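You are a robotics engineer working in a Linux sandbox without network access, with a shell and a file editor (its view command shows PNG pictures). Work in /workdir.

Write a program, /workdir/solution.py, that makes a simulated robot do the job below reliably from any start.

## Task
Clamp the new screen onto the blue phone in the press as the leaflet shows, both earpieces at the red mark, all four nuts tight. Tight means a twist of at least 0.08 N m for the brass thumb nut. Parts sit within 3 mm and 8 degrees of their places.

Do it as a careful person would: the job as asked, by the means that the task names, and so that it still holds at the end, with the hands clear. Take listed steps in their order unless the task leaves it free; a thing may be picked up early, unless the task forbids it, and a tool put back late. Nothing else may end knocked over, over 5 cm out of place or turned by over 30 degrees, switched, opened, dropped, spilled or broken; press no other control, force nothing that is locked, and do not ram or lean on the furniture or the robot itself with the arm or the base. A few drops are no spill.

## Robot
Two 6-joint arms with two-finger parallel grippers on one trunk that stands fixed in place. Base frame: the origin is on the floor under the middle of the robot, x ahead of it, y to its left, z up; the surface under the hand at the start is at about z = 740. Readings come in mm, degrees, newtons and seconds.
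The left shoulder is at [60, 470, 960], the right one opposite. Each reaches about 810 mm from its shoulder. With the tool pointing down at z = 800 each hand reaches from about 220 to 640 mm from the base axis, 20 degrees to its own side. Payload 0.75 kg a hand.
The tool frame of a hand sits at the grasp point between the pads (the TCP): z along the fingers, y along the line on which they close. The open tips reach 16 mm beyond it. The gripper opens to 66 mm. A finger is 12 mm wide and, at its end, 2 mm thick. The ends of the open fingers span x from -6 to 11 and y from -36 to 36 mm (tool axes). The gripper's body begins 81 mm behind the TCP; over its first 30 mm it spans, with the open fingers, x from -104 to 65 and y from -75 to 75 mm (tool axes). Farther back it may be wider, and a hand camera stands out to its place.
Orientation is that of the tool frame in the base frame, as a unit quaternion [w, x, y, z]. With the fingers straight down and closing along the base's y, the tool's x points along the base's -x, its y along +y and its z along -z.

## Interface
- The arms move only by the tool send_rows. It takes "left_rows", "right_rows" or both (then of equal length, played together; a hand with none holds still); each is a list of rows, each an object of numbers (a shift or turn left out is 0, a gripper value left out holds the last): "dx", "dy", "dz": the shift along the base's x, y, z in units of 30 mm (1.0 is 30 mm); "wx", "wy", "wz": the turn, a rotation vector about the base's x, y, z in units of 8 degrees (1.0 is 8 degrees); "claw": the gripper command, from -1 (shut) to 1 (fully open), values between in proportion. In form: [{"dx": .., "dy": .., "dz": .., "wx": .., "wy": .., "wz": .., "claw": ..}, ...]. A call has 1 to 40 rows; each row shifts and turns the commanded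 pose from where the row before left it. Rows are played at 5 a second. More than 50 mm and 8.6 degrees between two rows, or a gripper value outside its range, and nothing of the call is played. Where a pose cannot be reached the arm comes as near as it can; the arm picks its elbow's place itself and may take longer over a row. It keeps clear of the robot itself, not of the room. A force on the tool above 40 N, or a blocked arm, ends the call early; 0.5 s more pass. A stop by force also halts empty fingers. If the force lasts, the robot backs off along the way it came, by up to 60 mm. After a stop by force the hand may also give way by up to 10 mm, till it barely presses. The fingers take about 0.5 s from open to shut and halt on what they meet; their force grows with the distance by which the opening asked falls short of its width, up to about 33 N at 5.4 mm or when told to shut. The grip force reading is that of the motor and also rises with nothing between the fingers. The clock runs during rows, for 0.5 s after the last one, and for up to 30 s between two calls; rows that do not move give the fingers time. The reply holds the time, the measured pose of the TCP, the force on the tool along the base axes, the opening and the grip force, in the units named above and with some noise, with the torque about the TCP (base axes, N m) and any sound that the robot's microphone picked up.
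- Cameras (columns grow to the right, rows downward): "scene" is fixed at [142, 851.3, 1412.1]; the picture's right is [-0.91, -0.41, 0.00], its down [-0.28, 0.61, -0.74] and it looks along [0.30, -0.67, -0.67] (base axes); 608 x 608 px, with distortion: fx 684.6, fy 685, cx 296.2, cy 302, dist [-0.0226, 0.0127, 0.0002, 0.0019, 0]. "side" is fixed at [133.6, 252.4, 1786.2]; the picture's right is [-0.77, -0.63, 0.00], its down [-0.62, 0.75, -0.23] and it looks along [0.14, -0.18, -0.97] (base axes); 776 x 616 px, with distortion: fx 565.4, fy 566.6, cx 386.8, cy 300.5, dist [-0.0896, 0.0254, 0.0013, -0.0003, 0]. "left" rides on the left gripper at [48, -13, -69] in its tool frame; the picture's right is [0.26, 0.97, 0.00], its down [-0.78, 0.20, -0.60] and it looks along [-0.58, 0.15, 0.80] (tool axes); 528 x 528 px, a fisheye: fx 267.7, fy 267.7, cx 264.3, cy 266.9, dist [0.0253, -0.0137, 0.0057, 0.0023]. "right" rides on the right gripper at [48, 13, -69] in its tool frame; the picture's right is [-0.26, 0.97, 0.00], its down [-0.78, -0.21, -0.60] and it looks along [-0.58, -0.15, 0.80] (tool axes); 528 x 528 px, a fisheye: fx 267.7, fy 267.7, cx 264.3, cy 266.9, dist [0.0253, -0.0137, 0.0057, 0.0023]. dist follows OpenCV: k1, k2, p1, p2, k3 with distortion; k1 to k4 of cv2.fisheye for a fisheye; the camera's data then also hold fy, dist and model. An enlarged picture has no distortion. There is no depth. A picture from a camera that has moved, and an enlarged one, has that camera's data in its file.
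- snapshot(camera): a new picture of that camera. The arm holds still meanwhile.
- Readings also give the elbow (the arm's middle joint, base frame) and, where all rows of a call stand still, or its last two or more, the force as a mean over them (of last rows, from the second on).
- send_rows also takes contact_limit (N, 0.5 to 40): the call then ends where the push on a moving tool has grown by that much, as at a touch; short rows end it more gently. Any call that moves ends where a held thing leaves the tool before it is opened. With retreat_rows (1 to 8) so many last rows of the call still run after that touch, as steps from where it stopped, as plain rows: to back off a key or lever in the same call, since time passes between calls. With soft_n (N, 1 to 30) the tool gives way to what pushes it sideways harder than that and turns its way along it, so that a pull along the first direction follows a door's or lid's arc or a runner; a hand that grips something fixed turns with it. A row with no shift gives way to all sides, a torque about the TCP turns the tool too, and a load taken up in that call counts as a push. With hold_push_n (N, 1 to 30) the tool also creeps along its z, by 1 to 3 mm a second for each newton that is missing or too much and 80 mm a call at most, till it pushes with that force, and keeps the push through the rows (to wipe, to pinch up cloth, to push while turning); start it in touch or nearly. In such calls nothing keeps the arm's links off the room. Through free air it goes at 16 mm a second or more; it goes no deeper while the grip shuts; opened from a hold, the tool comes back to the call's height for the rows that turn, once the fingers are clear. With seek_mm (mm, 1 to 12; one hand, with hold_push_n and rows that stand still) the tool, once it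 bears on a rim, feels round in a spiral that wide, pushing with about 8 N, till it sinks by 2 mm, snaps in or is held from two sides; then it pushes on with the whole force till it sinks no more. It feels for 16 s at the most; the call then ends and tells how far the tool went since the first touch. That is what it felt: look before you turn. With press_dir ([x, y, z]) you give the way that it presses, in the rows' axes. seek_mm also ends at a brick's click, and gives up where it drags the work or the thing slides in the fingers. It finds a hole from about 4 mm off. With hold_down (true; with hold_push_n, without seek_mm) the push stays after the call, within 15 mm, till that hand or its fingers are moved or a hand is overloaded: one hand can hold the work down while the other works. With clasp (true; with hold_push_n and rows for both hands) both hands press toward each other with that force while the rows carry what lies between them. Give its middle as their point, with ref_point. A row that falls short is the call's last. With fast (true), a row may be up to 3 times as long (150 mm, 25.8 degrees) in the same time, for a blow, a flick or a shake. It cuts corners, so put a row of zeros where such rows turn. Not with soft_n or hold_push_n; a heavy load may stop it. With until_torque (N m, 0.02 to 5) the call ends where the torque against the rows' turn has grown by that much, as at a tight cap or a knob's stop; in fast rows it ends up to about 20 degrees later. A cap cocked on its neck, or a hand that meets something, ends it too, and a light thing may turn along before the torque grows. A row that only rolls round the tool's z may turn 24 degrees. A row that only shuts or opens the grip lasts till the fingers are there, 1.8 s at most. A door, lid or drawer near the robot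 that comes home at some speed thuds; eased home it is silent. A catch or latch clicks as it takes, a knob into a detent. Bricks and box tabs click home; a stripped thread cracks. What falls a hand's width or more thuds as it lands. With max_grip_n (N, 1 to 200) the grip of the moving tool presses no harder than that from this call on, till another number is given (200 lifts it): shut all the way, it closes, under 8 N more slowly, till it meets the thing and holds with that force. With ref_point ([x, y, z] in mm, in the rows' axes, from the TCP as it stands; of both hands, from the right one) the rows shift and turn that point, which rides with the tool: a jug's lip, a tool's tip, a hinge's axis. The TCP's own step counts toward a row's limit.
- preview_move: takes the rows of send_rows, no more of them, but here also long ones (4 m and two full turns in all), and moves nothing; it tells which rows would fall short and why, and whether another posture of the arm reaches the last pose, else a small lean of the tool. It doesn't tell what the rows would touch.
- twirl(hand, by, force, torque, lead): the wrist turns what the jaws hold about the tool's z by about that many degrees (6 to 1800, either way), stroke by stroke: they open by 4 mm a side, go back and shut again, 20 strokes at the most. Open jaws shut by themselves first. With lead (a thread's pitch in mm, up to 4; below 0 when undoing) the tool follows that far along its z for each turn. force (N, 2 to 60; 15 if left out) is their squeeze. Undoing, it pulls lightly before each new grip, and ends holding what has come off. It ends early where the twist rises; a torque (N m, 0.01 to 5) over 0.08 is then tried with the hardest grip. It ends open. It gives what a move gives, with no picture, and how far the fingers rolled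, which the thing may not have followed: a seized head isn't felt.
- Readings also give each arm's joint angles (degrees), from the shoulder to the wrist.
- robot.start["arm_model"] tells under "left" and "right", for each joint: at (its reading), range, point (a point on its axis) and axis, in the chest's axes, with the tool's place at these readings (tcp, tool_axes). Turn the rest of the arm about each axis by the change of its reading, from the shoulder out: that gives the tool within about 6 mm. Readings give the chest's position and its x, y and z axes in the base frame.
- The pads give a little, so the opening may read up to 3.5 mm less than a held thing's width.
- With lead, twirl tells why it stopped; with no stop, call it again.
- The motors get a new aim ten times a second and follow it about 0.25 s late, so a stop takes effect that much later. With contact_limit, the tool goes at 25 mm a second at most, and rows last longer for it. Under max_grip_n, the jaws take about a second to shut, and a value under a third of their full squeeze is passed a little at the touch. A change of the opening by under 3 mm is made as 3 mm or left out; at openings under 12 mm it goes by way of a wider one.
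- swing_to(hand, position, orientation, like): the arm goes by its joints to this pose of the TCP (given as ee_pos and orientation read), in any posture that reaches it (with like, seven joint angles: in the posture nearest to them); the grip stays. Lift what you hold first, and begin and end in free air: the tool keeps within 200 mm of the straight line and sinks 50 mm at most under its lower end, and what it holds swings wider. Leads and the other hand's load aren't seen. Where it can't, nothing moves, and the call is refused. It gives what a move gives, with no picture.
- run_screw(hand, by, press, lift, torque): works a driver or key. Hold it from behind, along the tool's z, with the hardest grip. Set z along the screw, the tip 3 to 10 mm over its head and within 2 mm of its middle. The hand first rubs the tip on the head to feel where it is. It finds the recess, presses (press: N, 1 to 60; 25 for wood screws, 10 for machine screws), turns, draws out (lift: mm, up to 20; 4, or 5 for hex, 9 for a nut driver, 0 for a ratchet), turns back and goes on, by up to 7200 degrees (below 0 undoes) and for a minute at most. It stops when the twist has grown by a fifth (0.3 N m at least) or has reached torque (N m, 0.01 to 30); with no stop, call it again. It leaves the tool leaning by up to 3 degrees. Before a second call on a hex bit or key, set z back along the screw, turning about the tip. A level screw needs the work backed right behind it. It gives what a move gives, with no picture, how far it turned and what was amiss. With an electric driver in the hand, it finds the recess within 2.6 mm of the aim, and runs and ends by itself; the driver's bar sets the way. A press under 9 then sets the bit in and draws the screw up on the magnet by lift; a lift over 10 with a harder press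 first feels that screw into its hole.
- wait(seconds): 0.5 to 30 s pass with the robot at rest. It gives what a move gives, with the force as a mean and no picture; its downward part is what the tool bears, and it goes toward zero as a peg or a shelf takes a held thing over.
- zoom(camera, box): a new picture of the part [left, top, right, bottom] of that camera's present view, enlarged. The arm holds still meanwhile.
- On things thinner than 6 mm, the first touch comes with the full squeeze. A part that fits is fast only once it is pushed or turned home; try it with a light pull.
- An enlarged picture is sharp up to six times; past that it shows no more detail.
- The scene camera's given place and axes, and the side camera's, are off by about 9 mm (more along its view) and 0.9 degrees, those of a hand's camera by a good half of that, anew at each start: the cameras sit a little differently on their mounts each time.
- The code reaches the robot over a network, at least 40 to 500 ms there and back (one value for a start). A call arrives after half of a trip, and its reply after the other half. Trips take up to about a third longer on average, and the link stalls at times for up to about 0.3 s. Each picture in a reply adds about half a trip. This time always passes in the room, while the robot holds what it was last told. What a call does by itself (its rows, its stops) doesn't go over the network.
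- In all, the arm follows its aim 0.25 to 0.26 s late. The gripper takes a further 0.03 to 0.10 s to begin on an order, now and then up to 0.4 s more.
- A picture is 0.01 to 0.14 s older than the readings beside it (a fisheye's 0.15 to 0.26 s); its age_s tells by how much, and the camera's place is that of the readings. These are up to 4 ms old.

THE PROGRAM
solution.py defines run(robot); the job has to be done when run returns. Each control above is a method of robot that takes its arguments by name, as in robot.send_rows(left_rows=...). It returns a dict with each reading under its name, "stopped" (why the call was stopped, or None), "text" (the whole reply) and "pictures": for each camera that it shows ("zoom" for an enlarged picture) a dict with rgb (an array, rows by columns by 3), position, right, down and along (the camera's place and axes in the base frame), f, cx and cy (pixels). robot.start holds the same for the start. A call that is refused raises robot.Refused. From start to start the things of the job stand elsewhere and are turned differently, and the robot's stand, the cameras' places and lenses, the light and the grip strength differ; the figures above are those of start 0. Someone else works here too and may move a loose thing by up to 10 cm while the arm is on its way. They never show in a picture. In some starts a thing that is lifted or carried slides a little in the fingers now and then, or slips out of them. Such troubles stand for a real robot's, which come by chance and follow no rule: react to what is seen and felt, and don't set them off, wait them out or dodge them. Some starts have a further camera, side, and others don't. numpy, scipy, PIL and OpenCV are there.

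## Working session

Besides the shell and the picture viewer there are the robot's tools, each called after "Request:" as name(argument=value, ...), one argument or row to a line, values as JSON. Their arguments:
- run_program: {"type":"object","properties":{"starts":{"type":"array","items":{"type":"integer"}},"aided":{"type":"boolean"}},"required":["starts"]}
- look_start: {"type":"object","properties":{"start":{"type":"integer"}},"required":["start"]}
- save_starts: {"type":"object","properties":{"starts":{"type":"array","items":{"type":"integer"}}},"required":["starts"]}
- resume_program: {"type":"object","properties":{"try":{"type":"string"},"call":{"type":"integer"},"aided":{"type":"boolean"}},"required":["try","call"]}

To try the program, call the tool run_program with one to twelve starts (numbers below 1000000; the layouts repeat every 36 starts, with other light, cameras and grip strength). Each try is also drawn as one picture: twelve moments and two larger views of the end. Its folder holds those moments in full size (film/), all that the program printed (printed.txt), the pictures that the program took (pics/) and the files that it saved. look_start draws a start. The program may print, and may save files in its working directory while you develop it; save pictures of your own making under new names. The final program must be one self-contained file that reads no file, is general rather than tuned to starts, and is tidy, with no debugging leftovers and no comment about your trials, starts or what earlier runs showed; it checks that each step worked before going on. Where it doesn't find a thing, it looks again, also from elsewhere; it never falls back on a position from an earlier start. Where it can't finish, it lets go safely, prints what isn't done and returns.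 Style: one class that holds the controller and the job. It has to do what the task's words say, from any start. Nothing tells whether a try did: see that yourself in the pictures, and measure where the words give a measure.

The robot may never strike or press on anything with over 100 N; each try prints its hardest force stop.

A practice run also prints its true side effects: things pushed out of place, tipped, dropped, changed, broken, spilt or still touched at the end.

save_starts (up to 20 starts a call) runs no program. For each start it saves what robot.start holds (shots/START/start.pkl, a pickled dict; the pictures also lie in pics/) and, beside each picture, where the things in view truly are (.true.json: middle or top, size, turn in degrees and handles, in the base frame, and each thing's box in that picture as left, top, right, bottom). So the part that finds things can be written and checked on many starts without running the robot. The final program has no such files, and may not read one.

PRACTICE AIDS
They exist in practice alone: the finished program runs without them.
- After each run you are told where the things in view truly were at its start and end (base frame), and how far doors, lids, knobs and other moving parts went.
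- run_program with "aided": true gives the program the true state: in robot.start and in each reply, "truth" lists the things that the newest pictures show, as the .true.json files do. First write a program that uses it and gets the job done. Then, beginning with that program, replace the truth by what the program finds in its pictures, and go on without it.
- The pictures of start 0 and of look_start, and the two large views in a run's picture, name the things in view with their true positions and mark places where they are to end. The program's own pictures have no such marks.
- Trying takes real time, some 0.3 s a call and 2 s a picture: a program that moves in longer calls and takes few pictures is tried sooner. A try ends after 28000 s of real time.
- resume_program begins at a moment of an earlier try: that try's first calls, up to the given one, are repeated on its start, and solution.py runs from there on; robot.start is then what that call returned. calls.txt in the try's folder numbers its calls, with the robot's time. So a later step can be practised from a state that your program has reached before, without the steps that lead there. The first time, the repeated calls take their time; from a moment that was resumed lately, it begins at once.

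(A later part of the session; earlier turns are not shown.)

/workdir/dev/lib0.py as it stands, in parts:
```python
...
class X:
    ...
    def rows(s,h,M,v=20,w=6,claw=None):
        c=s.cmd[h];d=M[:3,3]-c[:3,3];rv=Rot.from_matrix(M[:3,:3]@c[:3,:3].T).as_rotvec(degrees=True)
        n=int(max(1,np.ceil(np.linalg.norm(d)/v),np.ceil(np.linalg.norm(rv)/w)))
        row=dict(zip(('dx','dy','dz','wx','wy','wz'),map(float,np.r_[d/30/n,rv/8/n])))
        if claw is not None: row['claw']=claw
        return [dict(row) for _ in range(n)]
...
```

Request:
resume_program(
  try="070_start384",
  call=834,
  aided=true,
)

```text
start 384: the program ran to its end; ended at 1460 s after 10 calls; force stops 0; side effects: press nut1 is still touched; picture: runs/073_start384/film.png
truly, at the start (base frame, mm): screen press middle [517.0, -12.0, 772.0], turned -92.0 degrees; orange corner stop middle [329.0, 47.0, 752.0], turned -104.0 degrees; orange corner stop middle [378.0, 163.0, 752.0], turned -9.0 degrees; orange corner stop middle [327.0, -6.0, 752.0], turned -172.0 degrees; orange corner stop middle [358.0, 257.0, 752.0], turned 80.0 degrees; green rubber pad middle [599.0, 322.0, 754.0], turned -91.0 degrees; open blue phone middle [599.0, 236.0, 757.0], turned -91.0 degrees; white screen bezel middle [598.0, 150.0, 754.0], turned -91.0 degrees; new phone screen middle [617.0, -171.0, 754.0], turned -101.0 degrees; yellow rubber pad middle [601.0, -256.0, 756.0], turned -101.0 degrees; pressure plate middle [584.0, -340.0, 758.0], turned -101.0 degrees; red clamp bar middle [384.0, -138.0, 745.0], turned -8.0 degrees; red clamp bar middle [423.0, -320.0, 745.0], turned 163.0 degrees; brass thumb nut middle [390.0, 15.0, 747.0], turned 16.0 degrees; brass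 thumb nut middle [379.0, -85.0, 747.0], turned -54.0 degrees; brass thumb nut middle [332.0, -239.0, 747.0], turned 47.0 degrees
truly, at the end (base frame, mm): screen press middle [411.0, 10.0, 772.0], turned -95.0 degrees; orange corner stop middle [352.0, 46.0, 766.0], turned 85.0 degrees; orange corner stop middle [477.0, 34.0, 766.0], turned -6.0 degrees; orange corner stop middle [471.0, -27.0, 766.0], turned -95.0 degrees; orange corner stop middle [346.0, -15.0, 766.0], turned 174.0 degrees; green rubber pad middle [411.0, 10.0, 755.0], turned 85.0 degrees; open blue phone middle [411.0, 11.0, 761.0], turned -96.0 degrees; white screen bezel middle [411.0, 9.0, 765.0], turned -96.0 degrees; new phone screen middle [411.0, 9.0, 767.0], turned -96.0 degrees; yellow rubber pad middle [412.0, 10.0, 771.0], turned -96.0 degrees; pressure plate middle [412.0, 10.0, 779.0], turned -96.0 degrees; red clamp bar middle [381.0, 13.0, 789.0], turned -96.0 degrees; red clamp bar middle [441.0, 6.0, 789.0], turned 85.0 degrees; brass thumb nut middle [446.0, 51.0, 809.0], turned 14.0 degrees; brass thumb nut middle [329.0, 145.0, 816.0], turned -179.0 degrees; brass thumb nut middle [377.0, -31.0, 809.0], turned 36.0 degrees
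shut 1447.2 [329.1, 142.0, 758.2] 23.0 4.6 None []
lift 1449.4 [324.5, 147.7, 782.5] 23.0 5.0 None []
carry 1451.2 [328.6, 202.5, 822.5] 23.0 4.5 None []
carry 1452.9 [330.4, 147.3, 827.2] 23.0 4.3 None []
carry 1454.7 [327.2, 202.3, 822.5] 23.0 4.7 None []
carry 1456.5 [330.7, 147.4, 827.9] 23.0 5.0 None []
[([329.0, 146.0, 816.0], 0)]
[([329.0, 145.0, 816.0], 0)]
```

```bash
cd /workdir; cat $(ls -dt runs/* | head -1)/printed.txt; cp fallback_070.py solution.py
```

```text
shut 1447.2 [329.1, 142.0, 758.2] 23.0 4.6 None []
lift 1449.4 [324.5, 147.7, 782.5] 23.0 5.0 None []
carry 1451.2 [328.6, 202.5, 822.5] 23.0 4.5 None []
carry 1452.9 [330.4, 147.3, 827.2] 23.0 4.3 None []
carry 1454.7 [327.2, 202.3, 822.5] 23.0 4.7 None []
carry 1456.5 [330.7, 147.4, 827.9] 23.0 5.0 None []
[([329.0, 146.0, 816.0], 0)]
[([329.0, 145.0, 816.0], 0)]
```

```bash
cd /workdir; cat > /tmp/probe3.tpl <<'E'
FORCE=@F@;WAIT=@W@
def nuts(r):
    t=r.get('truth');t=t['things'] if isinstance(t,dict) else t
    return [(v['centre'],v['tilt']) for v in t if 'nut' in v['name'] and abs(v['centre'][1]-51)+abs(v['centre'][0]-446)>9 and abs(v['centre'][1]+31)+abs(v['centre'][0]-377)>9]
def show(tag,r):
    print(tag,r['time_s'],r['left_ee_pos'],r['left_width'],r['left_finger_force'],r['stopped'],[l for l in r['text'].splitlines() if 'heard' in l],nuts(r))
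def run(robot):
    r=robot.send_rows(left_rows=[{'claw':-1.0}]*3,max_grip_n=FORCE);show('shut',r)
    if WAIT: r=robot.wait(seconds=WAIT);show('wait',r)
    for k in range(5):
        r=robot.send_rows(left_rows=[{'dz':0.3}]);show('lift',r)
        if r['stopped']: break
        print(nuts(robot.zoom(camera='left',box=[190,190,340,340])))
    for k in range(4):
        if r['stopped']: break
        r=robot.send_rows(left_rows=[{'dz':0.3*(k==0),'dy':0.5*(-1)**k}]*4+[{}]*2);show('carry',r)
    for i in range(2):
        print(nuts(robot.snapshot(camera='left')));robot.wait(seconds=1)
E
sed 's/@F@/200/;s/@W@/3/' /tmp/probe3.tpl > solution.py
```

```text
(no output)
```

Request:
resume_program(
  try="070_start384",
  call=834,
  aided=true,
)

```text
start 384: the program ran to its end; ended at 1465 s after 20 calls; force stops 0; side effects: press nut1 is still touched; picture: runs/074_start384/film.png
truly, at the start (base frame, mm): screen press middle [517.0, -12.0, 772.0], turned -92.0 degrees; orange corner stop middle [329.0, 47.0, 752.0], turned -104.0 degrees; orange corner stop middle [378.0, 163.0, 752.0], turned -9.0 degrees; orange corner stop middle [327.0, -6.0, 752.0], turned -172.0 degrees; orange corner stop middle [358.0, 257.0, 752.0], turned 80.0 degrees; green rubber pad middle [599.0, 322.0, 754.0], turned -91.0 degrees; open blue phone middle [599.0, 236.0, 757.0], turned -91.0 degrees; white screen bezel middle [598.0, 150.0, 754.0], turned -91.0 degrees; new phone screen middle [617.0, -171.0, 754.0], turned -101.0 degrees; yellow rubber pad middle [601.0, -256.0, 756.0], turned -101.0 degrees; pressure plate middle [584.0, -340.0, 758.0], turned -101.0 degrees; red clamp bar middle [384.0, -138.0, 745.0], turned -8.0 degrees; red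 clamp bar middle [423.0, -320.0, 745.0], turned 163.0 degrees; brass thumb nut middle [390.0, 15.0, 747.0], turned 16.0 degrees; brass thumb nut middle [379.0, -85.0, 747.0], turned -54.0 degrees; brass thumb nut middle [332.0, -239.0, 747.0], turned 47.0 degrees
truly, at the end (base frame, mm): screen press middle [411.0, 10.0, 772.0], turned -95.0 degrees; orange corner stop middle [352.0, 46.0, 766.0], turned 85.0 degrees; orange corner stop middle [477.0, 34.0, 766.0], turned -6.0 degrees; orange corner stop middle [471.0, -27.0, 766.0], turned -95.0 degrees; orange corner stop middle [346.0, -15.0, 766.0], turned 174.0 degrees; green rubber pad middle [411.0, 10.0, 755.0], turned 85.0 degrees; open blue phone middle [411.0, 11.0, 761.0], turned -96.0 degrees; white screen bezel middle [411.0, 9.0, 765.0], turned -96.0 degrees; new phone screen middle [411.0, 9.0, 767.0], turned -96.0 degrees; yellow rubber pad middle [412.0, 10.0, 771.0], turned -96.0 degrees; pressure plate middle [412.0, 10.0, 779.0], turned -96.0 degrees; red clamp bar middle [381.0, 13.0, 789.0], turned -96.0 degrees; red clamp bar middle [441.0, 6.0, 789.0], turned 85.0 degrees; brass thumb nut middle [446.0, 51.0, 809.0], turned 14.0 degrees; brass thumb nut middle [328.0, 146.0, 825.0], turned -179.0 degrees; brass thumb nut middle [377.0, -31.0, 809.0], turned 36.0 degrees
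shut 1446.4 [329.2, 141.3, 758.8] 22.3 32.5 None [] [([328.0, 140.0, 747.0], 0)]
wait 1450.0 [329.2, 141.3, 758.8] 22.3 33.4 None [] [([328.0, 140.0, 747.0], 0)]
lift 1450.7 [327.1, 144.2, 759.0] 22.3 32.8 None [] [([326.0, 143.0, 747.0], 1)]
[([326.0, 143.0, 747.0], 1)]
lift 1451.6 [326.3, 145.5, 765.3] 22.3 33.0 None [] [([325.0, 144.0, 753.0], 1)]
[([325.0, 144.0, 754.0], 1)]
lift 1452.5 [325.6, 146.4, 773.0] 22.3 32.5 None [] [([324.0, 145.0, 761.0], 2)]
[([324.0, 145.0, 761.0], 2)]
lift 1453.3 [325.1, 146.9, 781.4] 22.3 32.9 None [] [([323.0, 146.0, 769.0], 2)]
[([323.0, 146.0, 770.0], 2)]
lift 1454.2 [324.9, 147.5, 790.7] 22.3 32.7 None [] [([323.0, 146.0, 778.0], 2)]
[([323.0, 146.0, 779.0], 2)]
carry 1456.0 [327.7, 203.4, 831.4] 22.3 33.4 None [] [([326.0, 202.0, 819.0], 1)]
carry 1457.8 [329.8, 147.8, 836.9] 22.3 33.4 None [] [([328.0, 146.0, 825.0], 1)]
carry 1459.6 [326.8, 202.6, 832.0] 22.3 32.6 None [] [([325.0, 201.0, 820.0], 1)]
carry 1461.3 [329.7, 147.7, 837.5] 22.3 32.8 None [] [([328.0, 146.0, 825.0], 1)]
[([328.0, 146.0, 825.0], 1)]
[([328.0, 146.0, 825.0], 1)]
```

```bash
cd /workdir; sed 's/@F@/14/' /tmp/probe2.tpl > solution.py
```

```text
(no output)
```

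Request:
resume_program(
  try="070_start384",
  call=834,
  aided=true,
)

```text
start 384: the program ran to its end; ended at 1460 s after 10 calls; force stops 0; side effects: press nut1 is still touched; picture: runs/075_start384/film.png
truly, at the start (base frame, mm): screen press middle [517.0, -12.0, 772.0], turned -92.0 degrees; orange corner stop middle [329.0, 47.0, 752.0], turned -104.0 degrees; orange corner stop middle [378.0, 163.0, 752.0], turned -9.0 degrees; orange corner stop middle [327.0, -6.0, 752.0], turned -172.0 degrees; orange corner stop middle [358.0, 257.0, 752.0], turned 80.0 degrees; green rubber pad middle [599.0, 322.0, 754.0], turned -91.0 degrees; open blue phone middle [599.0, 236.0, 757.0], turned -91.0 degrees; white screen bezel middle [598.0, 150.0, 754.0], turned -91.0 degrees; new phone screen middle [617.0, -171.0, 754.0], turned -101.0 degrees; yellow rubber pad middle [601.0, -256.0, 756.0], turned -101.0 degrees; pressure plate middle [584.0, -340.0, 758.0], turned -101.0 degrees; red clamp bar middle [384.0, -138.0, 745.0], turned -8.0 degrees; red clamp bar middle [423.0, -320.0, 745.0], turned 163.0 degrees; brass thumb nut middle [390.0, 15.0, 747.0], turned 16.0 degrees; brass thumb nut middle [379.0, -85.0, 747.0], turned -54.0 degrees; brass thumb nut middle [332.0, -239.0, 747.0], turned 47.0 degrees
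truly, at the end (base frame, mm): screen press middle [411.0, 10.0, 772.0], turned -95.0 degrees; orange corner stop middle [352.0, 46.0, 766.0], turned 85.0 degrees; orange corner stop middle [477.0, 34.0, 766.0], turned -6.0 degrees; orange corner stop middle [471.0, -27.0, 766.0], turned -95.0 degrees; orange corner stop middle [346.0, -15.0, 766.0], turned 174.0 degrees; green rubber pad middle [411.0, 10.0, 755.0], turned 85.0 degrees; open blue phone middle [411.0, 11.0, 761.0], turned -96.0 degrees; white screen bezel middle [411.0, 9.0, 765.0], turned -96.0 degrees; new phone screen middle [411.0, 9.0, 767.0], turned -96.0 degrees; yellow rubber pad middle [412.0, 10.0, 771.0], turned -96.0 degrees; pressure plate middle [412.0, 10.0, 779.0], turned -96.0 degrees; red clamp bar middle [381.0, 13.0, 789.0], turned -96.0 degrees; red clamp bar middle [441.0, 6.0, 789.0], turned 85.0 degrees; brass thumb nut middle [446.0, 51.0, 809.0], turned 14.0 degrees; brass thumb nut middle [329.0, 145.0, 817.0], turned -179.0 degrees; brass thumb nut middle [377.0, -31.0, 809.0], turned 36.0 degrees
shut 1447.0 [329.2, 141.8, 758.1] 23.0 11.3 None []
lift 1449.2 [325.0, 147.2, 783.4] 23.0 11.7 None []
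carry 1451.0 [328.3, 202.9, 822.6] 23.0 11.2 None []
carry 1452.7 [330.1, 146.9, 827.2] 23.0 11.0 None []
carry 1454.5 [327.0, 202.7, 822.6] 23.0 11.4 None []
carry 1456.2 [330.5, 147.7, 828.4] 23.0 11.7 None []
[([329.0, 146.0, 817.0], 1)]
[([329.0, 146.0, 817.0], 1)]
```

```bash
cd /workdir; sed 's/@F@/22/' /tmp/probe2.tpl > solution.py
```

```text
(no output)
```

Request:
resume_program(
  try="070_start384",
  call=834,
  aided=true,
)

```text
start 384: the program ran to its end; ended at 1459 s after 10 calls; force stops 0; side effects: press nut1 is still touched; picture: runs/076_start384/film.png
truly, at the start (base frame, mm): screen press middle [517.0, -12.0, 772.0], turned -92.0 degrees; orange corner stop middle [329.0, 47.0, 752.0], turned -104.0 degrees; orange corner stop middle [378.0, 163.0, 752.0], turned -9.0 degrees; orange corner stop middle [327.0, -6.0, 752.0], turned -172.0 degrees; orange corner stop middle [358.0, 257.0, 752.0], turned 80.0 degrees; green rubber pad middle [599.0, 322.0, 754.0], turned -91.0 degrees; open blue phone middle [599.0, 236.0, 757.0], turned -91.0 degrees; white screen bezel middle [598.0, 150.0, 754.0], turned -91.0 degrees; new phone screen middle [617.0, -171.0, 754.0], turned -101.0 degrees; yellow rubber pad middle [601.0, -256.0, 756.0], turned -101.0 degrees; pressure plate middle [584.0, -340.0, 758.0], turned -101.0 degrees; red clamp bar middle [384.0, -138.0, 745.0], turned -8.0 degrees; red clamp bar middle [423.0, -320.0, 745.0], turned 163.0 degrees; brass thumb nut middle [390.0, 15.0, 747.0], turned 16.0 degrees; brass thumb nut middle [379.0, -85.0, 747.0], turned -54.0 degrees; brass thumb nut middle [332.0, -239.0, 747.0], turned 47.0 degrees
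truly, at the end (base frame, mm): screen press middle [411.0, 10.0, 772.0], turned -95.0 degrees; orange corner stop middle [352.0, 46.0, 766.0], turned 85.0 degrees; orange corner stop middle [477.0, 34.0, 766.0], turned -6.0 degrees; orange corner stop middle [471.0, -27.0, 766.0], turned -95.0 degrees; orange corner stop middle [346.0, -15.0, 766.0], turned 174.0 degrees; green rubber pad middle [411.0, 10.0, 755.0], turned 85.0 degrees; open blue phone middle [411.0, 11.0, 761.0], turned -96.0 degrees; white screen bezel middle [411.0, 9.0, 765.0], turned -96.0 degrees; new phone screen middle [411.0, 9.0, 767.0], turned -96.0 degrees; yellow rubber pad middle [412.0, 10.0, 771.0], turned -96.0 degrees; pressure plate middle [412.0, 10.0, 779.0], turned -96.0 degrees; red clamp bar middle [381.0, 13.0, 789.0], turned -96.0 degrees; red clamp bar middle [441.0, 6.0, 789.0], turned 85.0 degrees; brass thumb nut middle [446.0, 51.0, 809.0], turned 14.0 degrees; brass thumb nut middle [329.0, 145.0, 816.0], turned -179.0 degrees; brass thumb nut middle [377.0, -31.0, 809.0], turned 36.0 degrees
shut 1446.8 [329.3, 141.7, 758.4] 22.7 19.3 None []
lift 1449.0 [324.9, 147.2, 783.0] 22.7 19.7 None []
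carry 1450.8 [328.1, 202.6, 822.9] 22.7 19.1 None []
carry 1452.5 [330.4, 147.1, 826.7] 22.7 18.9 None []
carry 1454.3 [327.2, 202.7, 823.0] 22.7 19.3 None []
carry 1456.0 [330.4, 147.3, 827.6] 22.7 19.6 None []
[([329.0, 146.0, 816.0], 1)]
[([329.0, 145.0, 816.0], 1)]
```

```bash
cd /workdir; cp fallback_070.py solution.py
```

```text
(no output)
```

```bash
cd /workdir; cat > /tmp/probe4.tpl <<'E'
import numpy as np
FORCE=@F@;N=@N@
def nut(robot):
    t=robot.snapshot(camera='left')['truth'];t=t['things'] if isinstance(t,dict) else t
    L=[(np.array(v['centre']),v['tilt']) for v in t if 'nut' in v['name'] and abs(v['centre'][2]-809)>4]
    return L[0] if L else (None,None)
def run(robot):
    S={'r':robot.start}
    def send(rows,**k):
        S['r']=robot.send_rows(left_rows=rows,**k);return S['r']
    def goto(p,n=2):
        for _ in range(n):
            d=(p-S['r']['left_ee_pos'])/30;k=int(np.abs(d).max()/0.6)+1
            if np.abs(d).max()<0.05: break
            send([dict(zip(('dx','dy','dz'),(d/k).tolist()))]*k)
    quat=robot.start['left_orientation']
    home=np.array(robot.start['left_ee_pos']);off=home-[328,140,747];off[2]=11.5
    slips=0
    for i in range(N):
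        r=send([{'claw':-1.0}]*3,max_grip_n=FORCE);w=r['left_width'];p=np.array(r['left_ee_pos'])
        if w>10: r=send([{'dz':0.28}]*5+[{}]*2)
        if w>10 and not r['stopped']:
            r=send([{'dz':-0.35}]*4+[{}]+[{'claw':0.1}])
            if not r['stopped'] and i%10!=9: continue
        why=r['stopped']
        if why: robot.wait(seconds=1.5)
        send([{'claw':0.4}]);goto(np.r_[S['r']['left_ee_pos'][:2],800],1)
        c,tilt=nut(robot)
        if why or w<=10: print(i,'t',r['time_s'],'w',w,str(why)[:60],'moved',None if c is None else (c-(p-off)).round(),'tilt',tilt)
        if c is None or c[2]<700 or c[1]<115 and c[0]>310 or c[0]<250: print('lost',c);break
        S['r']=robot.swing_to(hand='left',position=(np.r_[c[:2]+off[:2],803]).tolist(),orientation=quat)
        goto(np.r_[c[:2]+off[:2],790]);goto(np.r_[c[:2]+off[:2],758.5],4)
    print('cycles',i+1)
E
sed 's/@F@/7/;s/@N@/70/' /tmp/probe4.tpl > solution.py
```

```text
(no output)
```

Request:
resume_program(
  try="070_start384",
  call=834,
  aided=true,
)

```text
start 384: the program ran to its end; ended at 1793 s after 201 calls; force stops 0; side effects: none; picture: runs/077_start384/film.png
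truly, at the start (base frame, mm): screen press middle [517.0, -12.0, 772.0], turned -92.0 degrees; orange corner stop middle [329.0, 47.0, 752.0], turned -104.0 degrees; orange corner stop middle [378.0, 163.0, 752.0], turned -9.0 degrees; orange corner stop middle [327.0, -6.0, 752.0], turned -172.0 degrees; orange corner stop middle [358.0, 257.0, 752.0], turned 80.0 degrees; green rubber pad middle [599.0, 322.0, 754.0], turned -91.0 degrees; open blue phone middle [599.0, 236.0, 757.0], turned -91.0 degrees; white screen bezel middle [598.0, 150.0, 754.0], turned -91.0 degrees; new phone screen middle [617.0, -171.0, 754.0], turned -101.0 degrees; yellow rubber pad middle [601.0, -256.0, 756.0], turned -101.0 degrees; pressure plate middle [584.0, -340.0, 758.0], turned -101.0 degrees; red clamp bar middle [384.0, -138.0, 745.0], turned -8.0 degrees; red clamp bar middle [423.0, -320.0, 745.0], turned 163.0 degrees; brass thumb nut middle [390.0, 15.0, 747.0], turned 16.0 degrees; brass thumb nut middle [379.0, -85.0, 747.0], turned -54.0 degrees; brass thumb nut middle [332.0, -239.0, 747.0], turned 47.0 degrees
truly, at the end (base frame, mm): 
6 t 1484.1 w 0.0 stopped in row 1 (left hand): the held thing left the tool;  moved [ -2. -18.   1.] tilt 0
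18 t 1570.8 w 23.0 stopped in row 7 (left hand): the held thing left the tool;  moved [-23.  44.   4.] tilt 180
lost None
cycles 50
```

```bash
cd /workdir; cp fallback_070.py solution.py
```

```text
(no output)
```

View /workdir/runs/077_start384/film.png

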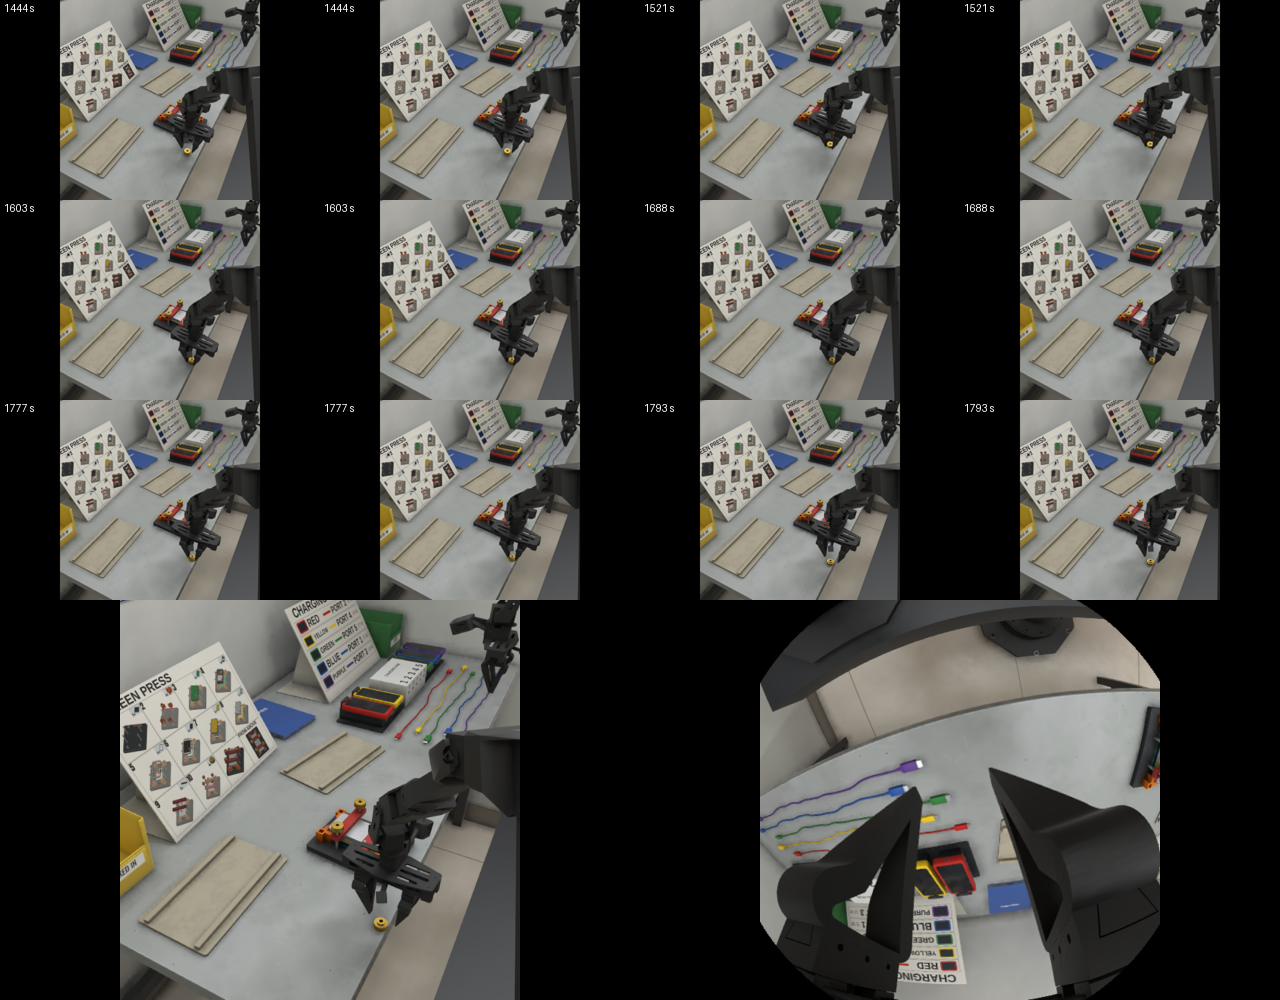

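```bash
cd /workdir; ls runs/077_start384/pics | tail -16; tail -12 runs/077_start384/calls.txt; for f in $(ls runs/077_start384/pics/*.json | tail -8); do cut -c1-200 $f | tr -d '\n ' | cut -c1-200; echo; done
```

```text
1022_left.json
1022_left.png
1060_left.json
1060_left.png
1101_left.json
1101_left.png
919_left.json
919_left.png
934_left.json
934_left.png
970_left.json
970_left.png
983_left.json
983_left.png
1024 1774.9 s send_rows
1025 1776.9 s send_rows
1026 1778.8 s send_rows
1027 1781.0 s send_rows
1028 1783.0 s send_rows
1029 1784.9 s send_rows
1030 1786.9 s send_rows
1031 1788.9 s send_rows
1032 1790.8 s send_rows
1033 1791.8 s send_rows
1034 1793.0 s send_rows
1035 1793.0 s snapshot
{"position":[296.5,223.5,861.9],"right":[0.9965,0.0828,-0.0154],"down":[0.0776,-0.8315,0.55],"along":[0.0328,-0.5493,-0.8351],"f":267.7,"cx":264.3,"cy":266.9,"fy":267.7,"dist":

{"position":[294.2,219.7,860.8],"right":[0.9962,0.086,-0.0133],"down":[0.0792,-0.8321,0.5488],"along":[0.0361,-0.5478,-0.8358],"f":267.7,"cx":264.3,"cy":266.9,"fy":267.7,"dist"

{"position":[295.6,226.9,860.8],"right":[0.9966,0.081,-0.0153],"down":[0.0761,-0.8326,0.5486],"along":[0.0317,-0.548,-0.8359],"f":267.7,"cx":264.3,"cy":266.9,"fy":267.7,"dist":

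{"position":[324.1,194.7,862.7],"right":[0.9971,0.0761,-0.0052],"down":[0.066,-0.8278,0.557],"along":[0.0381,-0.5558,-0.8305],"f":267.7,"cx":264.3,"cy":266.9,"fy":267.7,"dist":

{"position":[321.4,173.8,860.1],"right":[0.9963,0.0847,-0.0167],"down":[0.0801,-0.834,0.5459],"along":[0.0323,-0.5452,-0.8377],"f":267.7,"cx":264.3,"cy":266.9,"fy":267.7,"dist"

{"position":[319.7,182.3,864.8],"right":[0.9963,0.0825,-0.0258],"down":[0.0835,-0.8411,0.5344],"along":[0.0223,-0.5345,-0.8449],"f":267.7,"cx":264.3,"cy":266.9,"fy":267.7,"dist

{"position":[297.2,226.0,861.5],"right":[0.9967,0.0804,-0.0156],"down":[0.0757,-0.8324,0.5489],"along":[0.0311,-0.5483,-0.8358],"f":267.7,"cx":264.3,"cy":266.9,"fy":267.7,"dist
```

```bash
cd /workdir; python3 - <<'E'
s=open('/tmp/probe4.tpl').read()
s=s.replace("""r=send([{'claw':-1.0}]*3,max_grip_n=FORCE);w=r['left_width'];p=np.array(r['left_ee_pos'])
""","""r=send([{'claw':-1.0}]*3,max_grip_n=200);log=[(r['left_width'],r['left_finger_force'])]
        r=send([{'claw':-1.0}]*3,max_grip_n=FORCE);w=r['left_width'];p=np.array(r['left_ee_pos']);log+=[(w,r['left_finger_force'],r['stopped'])]
""")
s=s.replace("""        if w>10 and not r['stopped']:
""","""        if w>10 and not r['stopped'] and i<3:
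            log+=[(r['left_width'],r['left_finger_force']),nut(robot)]
            r=send([{'claw':-1.0}]*3,max_grip_n=200);log+=[(r['left_width'],r['left_finger_force'],r['stopped']),nut(robot)];print(log)
        if w>10 and not r['stopped']:
""")
s=s.replace("""        if c is None or""","""        if c is None and not why: c=p-off
        if c is None or""")
open('/tmp/probe5.tpl','w').write(s)
E
sed 's/@F@/7/;s/@N@/70/' /tmp/probe5.tpl > solution.py
```

```text
(no output)
```

Request:
resume_program(
  try="070_start384",
  call=834,
  aided=true,
)

```text
start 384: the program ran to its end; ended at 1998 s after 469 calls; force stops 0; side effects: press nut1 on the floor; picture: runs/078_start384/film.png
truly, at the start (base frame, mm): screen press middle [517.0, -12.0, 772.0], turned -92.0 degrees; orange corner stop middle [329.0, 47.0, 752.0], turned -104.0 degrees; orange corner stop middle [378.0, 163.0, 752.0], turned -9.0 degrees; orange corner stop middle [327.0, -6.0, 752.0], turned -172.0 degrees; orange corner stop middle [358.0, 257.0, 752.0], turned 80.0 degrees; green rubber pad middle [599.0, 322.0, 754.0], turned -91.0 degrees; open blue phone middle [599.0, 236.0, 757.0], turned -91.0 degrees; white screen bezel middle [598.0, 150.0, 754.0], turned -91.0 degrees; new phone screen middle [617.0, -171.0, 754.0], turned -101.0 degrees; yellow rubber pad middle [601.0, -256.0, 756.0], turned -101.0 degrees; pressure plate middle [584.0, -340.0, 758.0], turned -101.0 degrees; red clamp bar middle [384.0, -138.0, 745.0], turned -8.0 degrees; red clamp bar middle [423.0, -320.0, 745.0], turned 163.0 degrees; brass thumb nut middle [390.0, 15.0, 747.0], turned 16.0 degrees; brass thumb nut middle [379.0, -85.0, 747.0], turned -54.0 degrees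; brass thumb nut middle [332.0, -239.0, 747.0], turned 47.0 degrees
truly, at the end (base frame, mm): screen press middle [411.0, 10.0, 772.0], turned -95.0 degrees; orange corner stop middle [352.0, 46.0, 766.0], turned 85.0 degrees; orange corner stop middle [477.0, 34.0, 766.0], turned -6.0 degrees; orange corner stop middle [471.0, -27.0, 766.0], turned -95.0 degrees; orange corner stop middle [346.0, -15.0, 766.0], turned 174.0 degrees; green rubber pad middle [411.0, 10.0, 755.0], turned 85.0 degrees; open blue phone middle [411.0, 11.0, 761.0], turned -96.0 degrees; white screen bezel middle [411.0, 9.0, 765.0], turned -96.0 degrees; new phone screen middle [411.0, 9.0, 767.0], turned -96.0 degrees; yellow rubber pad middle [412.0, 10.0, 771.0], turned -96.0 degrees; pressure plate middle [412.0, 10.0, 779.0], turned -96.0 degrees; red clamp bar middle [381.0, 13.0, 789.0], turned -96.0 degrees; red clamp bar middle [441.0, 6.0, 789.0], turned 85.0 degrees; brass thumb nut middle [446.0, 51.0, 809.0], turned 14.0 degrees; brass thumb nut middle [377.0, -31.0, 809.0], turned 36.0 degrees; brass thumb nut middle [437.0, -37.0, 809.0], turned -84.0 degrees
[(22.3, 32.5), (23.0, 8.7, None), (23.0, 8.6), (array([323., 146., 776.]), 2), (22.3, 31.2, None), (array([324., 145., 777.]), 1)]
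[(22.3, 33.1), (23.0, 8.0, None), (23.0, 8.8), (array([323., 147., 777.]), 2), (22.3, 31.6, None), (array([323., 147., 777.]), 2)]
[(22.3, 33.2), (23.0, 8.2, None), (23.0, 8.5), (array([323., 146., 776.]), 2), (22.3, 31.4, None), (array([323., 145., 778.]), 2)]
15 t 1556.0 w 0.0 None moved [-21. -41.  -4.] tilt 0
43 t 1761.5 w 23.0 stopped in row 7 (left hand): the held thing left the tool;  moved [-10.   9.   1.] tilt 0
51 t 1824.5 w 0.0 None moved None tilt None
52 t 1834.9 w 0.0 None moved None tilt None
53 t 1845.4 w 0.0 None moved None tilt None
54 t 1854.2 w 0.0 None moved None tilt None
55 t 1863.0 w 0.0 None moved None tilt None
56 t 1873.6 w 0.0 None moved None tilt None
57 t 1882.6 w 0.0 None moved None tilt None
58 t 1891.4 w 0.0 None moved None tilt None
59 t 1900.4 w 0.0 None moved None tilt None
60 t 1908.5 w 0.0 None moved None tilt None
61 t 1917.5 w 0.0 None moved None tilt None
62 t 1926.7 w 0.0 None moved None tilt None
63 t 1935.9 w 0.0 None moved None tilt None
64 t 1944.7 w 0.0 None moved None tilt None
65 t 1955.1 w 0.0 None moved None tilt None
66 t 1963.9 w 0.0 None moved None tilt None
67 t 1974.3 w 0.0 None moved None tilt None
68 t 1983.1 w 0.0 None moved None tilt None
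69 t 1992.1 w 0.0 None moved None tilt None
cycles 70
```

```bash
cd /workdir; cp fallback_070.py solution.py; cat $(ls -dt runs/* | head -1)/printed.txt
```

```text
[(22.3, 32.5), (23.0, 8.7, None), (23.0, 8.6), (array([323., 146., 776.]), 2), (22.3, 31.2, None), (array([324., 145., 777.]), 1)]
[(22.3, 33.1), (23.0, 8.0, None), (23.0, 8.8), (array([323., 147., 777.]), 2), (22.3, 31.6, None), (array([323., 147., 777.]), 2)]
[(22.3, 33.2), (23.0, 8.2, None), (23.0, 8.5), (array([323., 146., 776.]), 2), (22.3, 31.4, None), (array([323., 145., 778.]), 2)]
15 t 1556.0 w 0.0 None moved [-21. -41.  -4.] tilt 0
43 t 1761.5 w 23.0 stopped in row 7 (left hand): the held thing left the tool;  moved [-10.   9.   1.] tilt 0
51 t 1824.5 w 0.0 None moved None tilt None
52 t 1834.9 w 0.0 None moved None tilt None
53 t 1845.4 w 0.0 None moved None tilt None
54 t 1854.2 w 0.0 None moved None tilt None
55 t 1863.0 w 0.0 None moved None tilt None
56 t 1873.6 w 0.0 None moved None tilt None
57 t 1882.6 w 0.0 None moved None tilt None
58 t 1891.4 w 0.0 None moved None tilt None
59 t 1900.4 w 0.0 None moved None tilt None
60 t 1908.5 w 0.0 None moved None tilt None
61 t 1917.5 w 0.0 None moved None tilt None
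62 t 1926.7 w 0.0 None moved None tilt None
63 t 1935.9 w 0.0 None moved None tilt None
64 t 1944.7 w 0.0 None moved None tilt None
65 t 1955.1 w 0.0 None moved None tilt None
66 t 1963.9 w 0.0 None moved None tilt None
67 t 1974.3 w 0.0 None moved None tilt None
68 t 1983.1 w 0.0 None moved None tilt None
69 t 1992.1 w 0.0 None moved None tilt None
cycles 70
```

```bash
cd /workdir; python3 - <<'E'
s=open('/tmp/probe5.tpl').read()
s=s.replace("""S['r']=robot.send_rows(left_rows=rows,**k);return S['r']""","""r=S['r']=robot.send_rows(left_rows=rows,**k)
        if S.get('i') in (13,14,15,49,50,51): print('  ',S['i'],r['time_s'],rows[0],k,r['left_ee_pos'],r['left_width'],r['left_finger_force'],r['left_force'],[l for l in r['text'].splitlines() if 'heard' in l or 'stopped' in l])
        return r""")
s=s.replace("""    for i in range(N):
""","""    for i in range(N):
        S['i']=i
""")
s=s.replace("""        if c is None and not why""","""        print('   at',i,c,tilt)
        if c is None and not why""")
open('/tmp/probe6.tpl','w').write(s)
E
sed 's/@F@/7/;s/@N@/52/' /tmp/probe6.tpl > solution.py
```

```text
(no output)
```

Request:
resume_program(
  try="070_start384",
  call=834,
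  aided=true,
)

```text
start 384: the program ran to its end; ended at 1813 s after 255 calls; force stops 0; side effects: none; picture: runs/079_start384/film.png
truly, at the start (base frame, mm): screen press middle [517.0, -12.0, 772.0], turned -92.0 degrees; orange corner stop middle [329.0, 47.0, 752.0], turned -104.0 degrees; orange corner stop middle [378.0, 163.0, 752.0], turned -9.0 degrees; orange corner stop middle [327.0, -6.0, 752.0], turned -172.0 degrees; orange corner stop middle [358.0, 257.0, 752.0], turned 80.0 degrees; green rubber pad middle [599.0, 322.0, 754.0], turned -91.0 degrees; open blue phone middle [599.0, 236.0, 757.0], turned -91.0 degrees; white screen bezel middle [598.0, 150.0, 754.0], turned -91.0 degrees; new phone screen middle [617.0, -171.0, 754.0], turned -101.0 degrees; yellow rubber pad middle [601.0, -256.0, 756.0], turned -101.0 degrees; pressure plate middle [584.0, -340.0, 758.0], turned -101.0 degrees; red clamp bar middle [384.0, -138.0, 745.0], turned -8.0 degrees; red clamp bar middle [423.0, -320.0, 745.0], turned 163.0 degrees; brass thumb nut middle [390.0, 15.0, 747.0], turned 16.0 degrees; brass thumb nut middle [379.0, -85.0, 747.0], turned -54.0 degrees; brass thumb nut middle [332.0, -239.0, 747.0], turned 47.0 degrees
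truly, at the end (base frame, mm): screen press middle [411.0, 10.0, 772.0], turned -95.0 degrees; orange corner stop middle [352.0, 46.0, 766.0], turned 85.0 degrees; orange corner stop middle [477.0, 34.0, 766.0], turned -6.0 degrees; orange corner stop middle [471.0, -27.0, 766.0], turned -95.0 degrees; orange corner stop middle [346.0, -15.0, 766.0], turned 174.0 degrees; green rubber pad middle [411.0, 10.0, 755.0], turned 85.0 degrees; open blue phone middle [411.0, 11.0, 761.0], turned -96.0 degrees; white screen bezel middle [411.0, 9.0, 765.0], turned -96.0 degrees; new phone screen middle [411.0, 9.0, 767.0], turned -96.0 degrees; yellow rubber pad middle [412.0, 10.0, 771.0], turned -96.0 degrees; pressure plate middle [412.0, 10.0, 779.0], turned -96.0 degrees; red clamp bar middle [381.0, 13.0, 789.0], turned -96.0 degrees; red clamp bar middle [441.0, 6.0, 789.0], turned 85.0 degrees; brass thumb nut middle [446.0, 51.0, 809.0], turned 14.0 degrees; brass thumb nut middle [323.0, 124.0, 747.0], turned -178.0 degrees; brass thumb nut middle [377.0, -31.0, 809.0], turned 36.0 degrees
 []
   14 1553.2 {'dz': -0.35} {} [327.8, 134.7, 761.5] 36.0 0.0 [-1.9, 2.5, 3.6] []
   15 1554.6 {'claw': -1.0} {'max_grip_n': 200} [327.8, 134.5, 761.1] 22.3 32.9 [2.2, -4.1, 5.7] []
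   15 1555.8 {'claw': -1.0} {'max_grip_n': 7} [327.7, 134.6, 761.1] 23.0 7.8 [-1.3, 1.7, 3.8] []
   15 1557.7 {'dz': 0.28} {} [324.0, 140.2, 789.9] 23.0 8.5 [1.7, -1.7, -6.6] []
   15 1559.5 {'dz': -0.35} {} [327.9, 135.1, 761.0] 36.0 0.1 [-1.2, 0.8, 2.7] []
19 t 1581.4 w 0.0 None moved [ -3. -18.  -1.] tilt 0
   at 19 [323. 116. 747.] 0
   at 29 [324. 115. 747.] 0
   at 39 [324. 120. 747.] 0
   49 1787.7 {'claw': -1.0} {'max_grip_n': 200} [326.1, 124.8, 755.6] 22.3 32.8 [-1.5, 1.6, 4.1] []
   49 1788.9 {'claw': -1.0} {'max_grip_n': 7} [326.1, 124.8, 755.6] 23.0 8.6 [-1.3, 2.0, 4.5] []
   49 1790.8 {'dz': 0.28} {} [322.3, 129.5, 787.0] 23.0 8.2 [0.0, -0.1, -5.8] []
   49 1792.8 {'dz': -0.35} {} [325.2, 125.3, 755.2] 36.0 0.2 [-4.8, 5.7, 3.4] []
   49 1793.8 {'claw': 0.4} {} [321.9, 125.4, 755.4] 45.4 0.1 [-4.5, 4.9, 8.0] []
   49 1794.9 {'dx': 0.0, 'dy': 0.0, 'dz': 0.4955555555555558} {} [321.4, 126.5, 788.9] 46.1 0.0 [-0.9, 0.2, -5.9] []
   at 49 [324. 124. 747.] 0
   49 1796.6 {'dx': 0.17333333333333295, 'dy': -0.09000000000000057, 'dz': 0.03666666666666742} {} [322.5, 127.6, 791.4] 46.1 0.1 [-4.0, 3.3, -2.7] []
   49 1797.3 {'dx': 0.08999999999999962, 'dy': -0.0800000000000002, 'dz': -0.046666666666665906} {} [327.6, 123.6, 795.9] 46.1 0.0 [-5.7, 6.7, 1.3] []
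   49 1798.5 {'dx': -0.026666666666667047, 'dy': 0.017777777777777715, 'dz': -0.4155555555555553} {} [328.7, 122.6, 762.0] 46.1 0.1 [0.0, -0.9, 2.8] []
   49 1799.3 {'dx': -0.11666666666666667, 'dy': 0.08666666666666648, 'dz': -0.11666666666666667} {} [325.9, 126.4, 757.6] 46.1 0.1 [1.3, -1.5, 3.3] []
   50 1800.6 {'claw': -1.0} {'max_grip_n': 200} [325.6, 126.7, 757.4] 22.3 33.2 [-2.1, 2.6, 2.8] []
   50 1801.8 {'claw': -1.0} {'max_grip_n': 7} [325.6, 126.7, 757.2] 23.0 8.5 [3.3, -3.5, 5.4] []
   50 1803.8 {'dz': 0.28} {} [322.2, 131.3, 787.9] 23.0 8.5 [3.2, -3.1, -5.9] []
   50 1805.7 {'dz': -0.35} {} [325.2, 127.4, 757.0] 36.0 0.0 [-2.2, 4.1, 3.0] []
   51 1807.3 {'claw': -1.0} {'max_grip_n': 200} [325.1, 127.2, 756.9] 22.3 33.1 [-0.2, 1.3, 4.3] []
   51 1808.5 {'claw': -1.0} {'max_grip_n': 7} [325.1, 127.1, 756.9] 23.0 8.0 [-1.4, 1.5, 4.0] []
   51 1810.4 {'dz': 0.28} {} [321.6, 131.8, 787.5] 23.0 9.0 [-0.1, -1.1, -5.7] []
   51 1812.6 {'dz': -0.35} {} [325.0, 127.0, 757.7] 36.0 0.0 [-1.4, 1.5, 2.7] []
cycles 52
```

```bash
cd /workdir; cp fallback_070.py solution.py; cat $(ls -dt runs/* | head -1)/printed.txt | cut -c1-220
```

```text
[(22.3, 32.5), (23.0, 8.7, None), (23.0, 8.6), (array([323., 146., 776.]), 2), (22.3, 31.2, None), (array([324., 145., 777.]), 1)]
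[(22.3, 33.1), (23.0, 8.0, None), (23.0, 8.8), (array([323., 147., 777.]), 2), (22.3, 31.0, None), (array([323., 147., 777.]), 2)]
[(22.3, 33.2), (23.0, 8.2, None), (23.0, 8.4), (array([323., 145., 776.]), 2), (22.3, 31.3, None), (array([323., 145., 778.]), 1)]
   at 9 [327. 134. 747.] 0
   13 1541.7 {'claw': -1.0} {'max_grip_n': 200} [327.8, 135.0, 759.9] 22.3 32.6 [0.4, -0.8, 6.7] []
   13 1542.8 {'claw': -1.0} {'max_grip_n': 7} [327.8, 135.0, 759.7] 23.0 8.2 [2.7, -3.9, 4.6] []
   13 1544.8 {'dz': 0.28} {} [323.5, 140.3, 789.5] 23.0 8.3 [0.2, -0.3, -6.9] []
   13 1546.8 {'dz': -0.35} {} [327.7, 134.9, 761.1] 36.0 0.0 [-0.2, -0.9, 3.7] []
   14 1548.2 {'claw': -1.0} {'max_grip_n': 200} [327.6, 135.0, 761.0] 22.3 32.7 [-0.2, -2.0, 3.8] []
   14 1549.3 {'claw': -1.0} {'max_grip_n': 7} [327.6, 135.0, 761.0] 23.0 8.1 [-2.0, 2.3, 3.7] []
   14 1551.3 {'dz': 0.28} {} [323.3, 140.0, 790.8] 23.0 8.3 [1.3, -1.1, -6.9] []
   14 1553.2 {'dz': -0.35} {} [327.8, 134.7, 761.5] 36.0 0.0 [-1.9, 2.5, 3.6] []
   15 1554.6 {'claw': -1.0} {'max_grip_n': 200} [327.8, 134.5, 761.1] 22.3 32.9 [2.2, -4.1, 5.7] []
   15 1555.8 {'claw': -1.0} {'max_grip_n': 7} [327.7, 134.6, 761.1] 23.0 7.8 [-1.3, 1.7, 3.8] []
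   15 1557.7 {'dz': 0.28} {} [324.0, 140.2, 789.9] 23.0 8.5 [1.7, -1.7, -6.6] []
   15 1559.5 {'dz': -0.35} {} [327.9, 135.1, 761.0] 36.0 0.1 [-1.2, 0.8, 2.7] []
19 t 1581.4 w 0.0 None moved [ -3. -18.  -1.] tilt 0
   at 19 [323. 116. 747.] 0
   at 29 [324. 115. 747.] 0
   at 39 [324. 120. 747.] 0
   49 1787.7 {'claw': -1.0} {'max_grip_n': 200} [326.1, 124.8, 755.6] 22.3 32.8 [-1.5, 1.6, 4.1] []
   49 1788.9 {'claw': -1.0} {'max_grip_n': 7} [326.1, 124.8, 755.6] 23.0 8.6 [-1.3, 2.0, 4.5] []
   49 1790.8 {'dz': 0.28} {} [322.3, 129.5, 787.0] 23.0 8.2 [0.0, -0.1, -5.8] []
   49 1792.8 {'dz': -0.35} {} [325.2, 125.3, 755.2] 36.0 0.2 [-4.8, 5.7, 3.4] []
   49 1793.8 {'claw': 0.4} {} [321.9, 125.4, 755.4] 45.4 0.1 [-4.5, 4.9, 8.0] []
   49 1794.9 {'dx': 0.0, 'dy': 0.0, 'dz': 0.4955555555555558} {} [321.4, 126.5, 788.9] 46.1 0.0 [-0.9, 0.2, -5.9] []
   at 49 [324. 124. 747.] 0
   49 1796.6 {'dx': 0.17333333333333295, 'dy': -0.09000000000000057, 'dz': 0.03666666666666742} {} [322.5, 127.6, 791.4] 46.1 0.1 [-4.0, 3.3, -2.7] []
   49 1797.3 {'dx': 0.08999999999999962, 'dy': -0.0800000000000002, 'dz': -0.046666666666665906} {} [327.6, 123.6, 795.9] 46.1 0.0 [-5.7, 6.7, 1.3] []
   49 1798.5 {'dx': -0.026666666666667047, 'dy': 0.017777777777777715, 'dz': -0.4155555555555553} {} [328.7, 122.6, 762.0] 46.1 0.1 [0.0, -0.9, 2.8] []
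   49 1799.3 {'dx': -0.11666666666666667, 'dy': 0.08666666666666648, 'dz': -0.11666666666666667} {} [325.9, 126.4, 757.6] 46.1 0.1 [1.3, -1.5, 3.3] []
   50 1800.6 {'claw': -1.0} {'max_grip_n': 200} [325.6, 126.7, 757.4] 22.3 33.2 [-2.1, 2.6, 2.8] []
   50 1801.8 {'claw': -1.0} {'max_grip_n': 7} [325.6, 126.7, 757.2] 23.0 8.5 [3.3, -3.5, 5.4] []
   50 1803.8 {'dz': 0.28} {} [322.2, 131.3, 787.9] 23.0 8.5 [3.2, -3.1, -5.9] []
   50 1805.7 {'dz': -0.35} {} [325.2, 127.4, 757.0] 36.0 0.0 [-2.2, 4.1, 3.0] []
   51 1807.3 {'claw': -1.0} {'max_grip_n': 200} [325.1, 127.2, 756.9] 22.3 33.1 [-0.2, 1.3, 4.3] []
   51 1808.5 {'claw': -1.0} {'max_grip_n': 7} [325.1, 127.1, 756.9] 23.0 8.0 [-1.4, 1.5, 4.0] []
   51 1810.4 {'dz': 0.28} {} [321.6, 131.8, 787.5] 23.0 9.0 [-0.1, -1.1, -5.7] []
   51 1812.6 {'dz': -0.35} {} [325.0, 127.0, 757.7] 36.0 0.0 [-1.4, 1.5, 2.7] []
cycles 52
```

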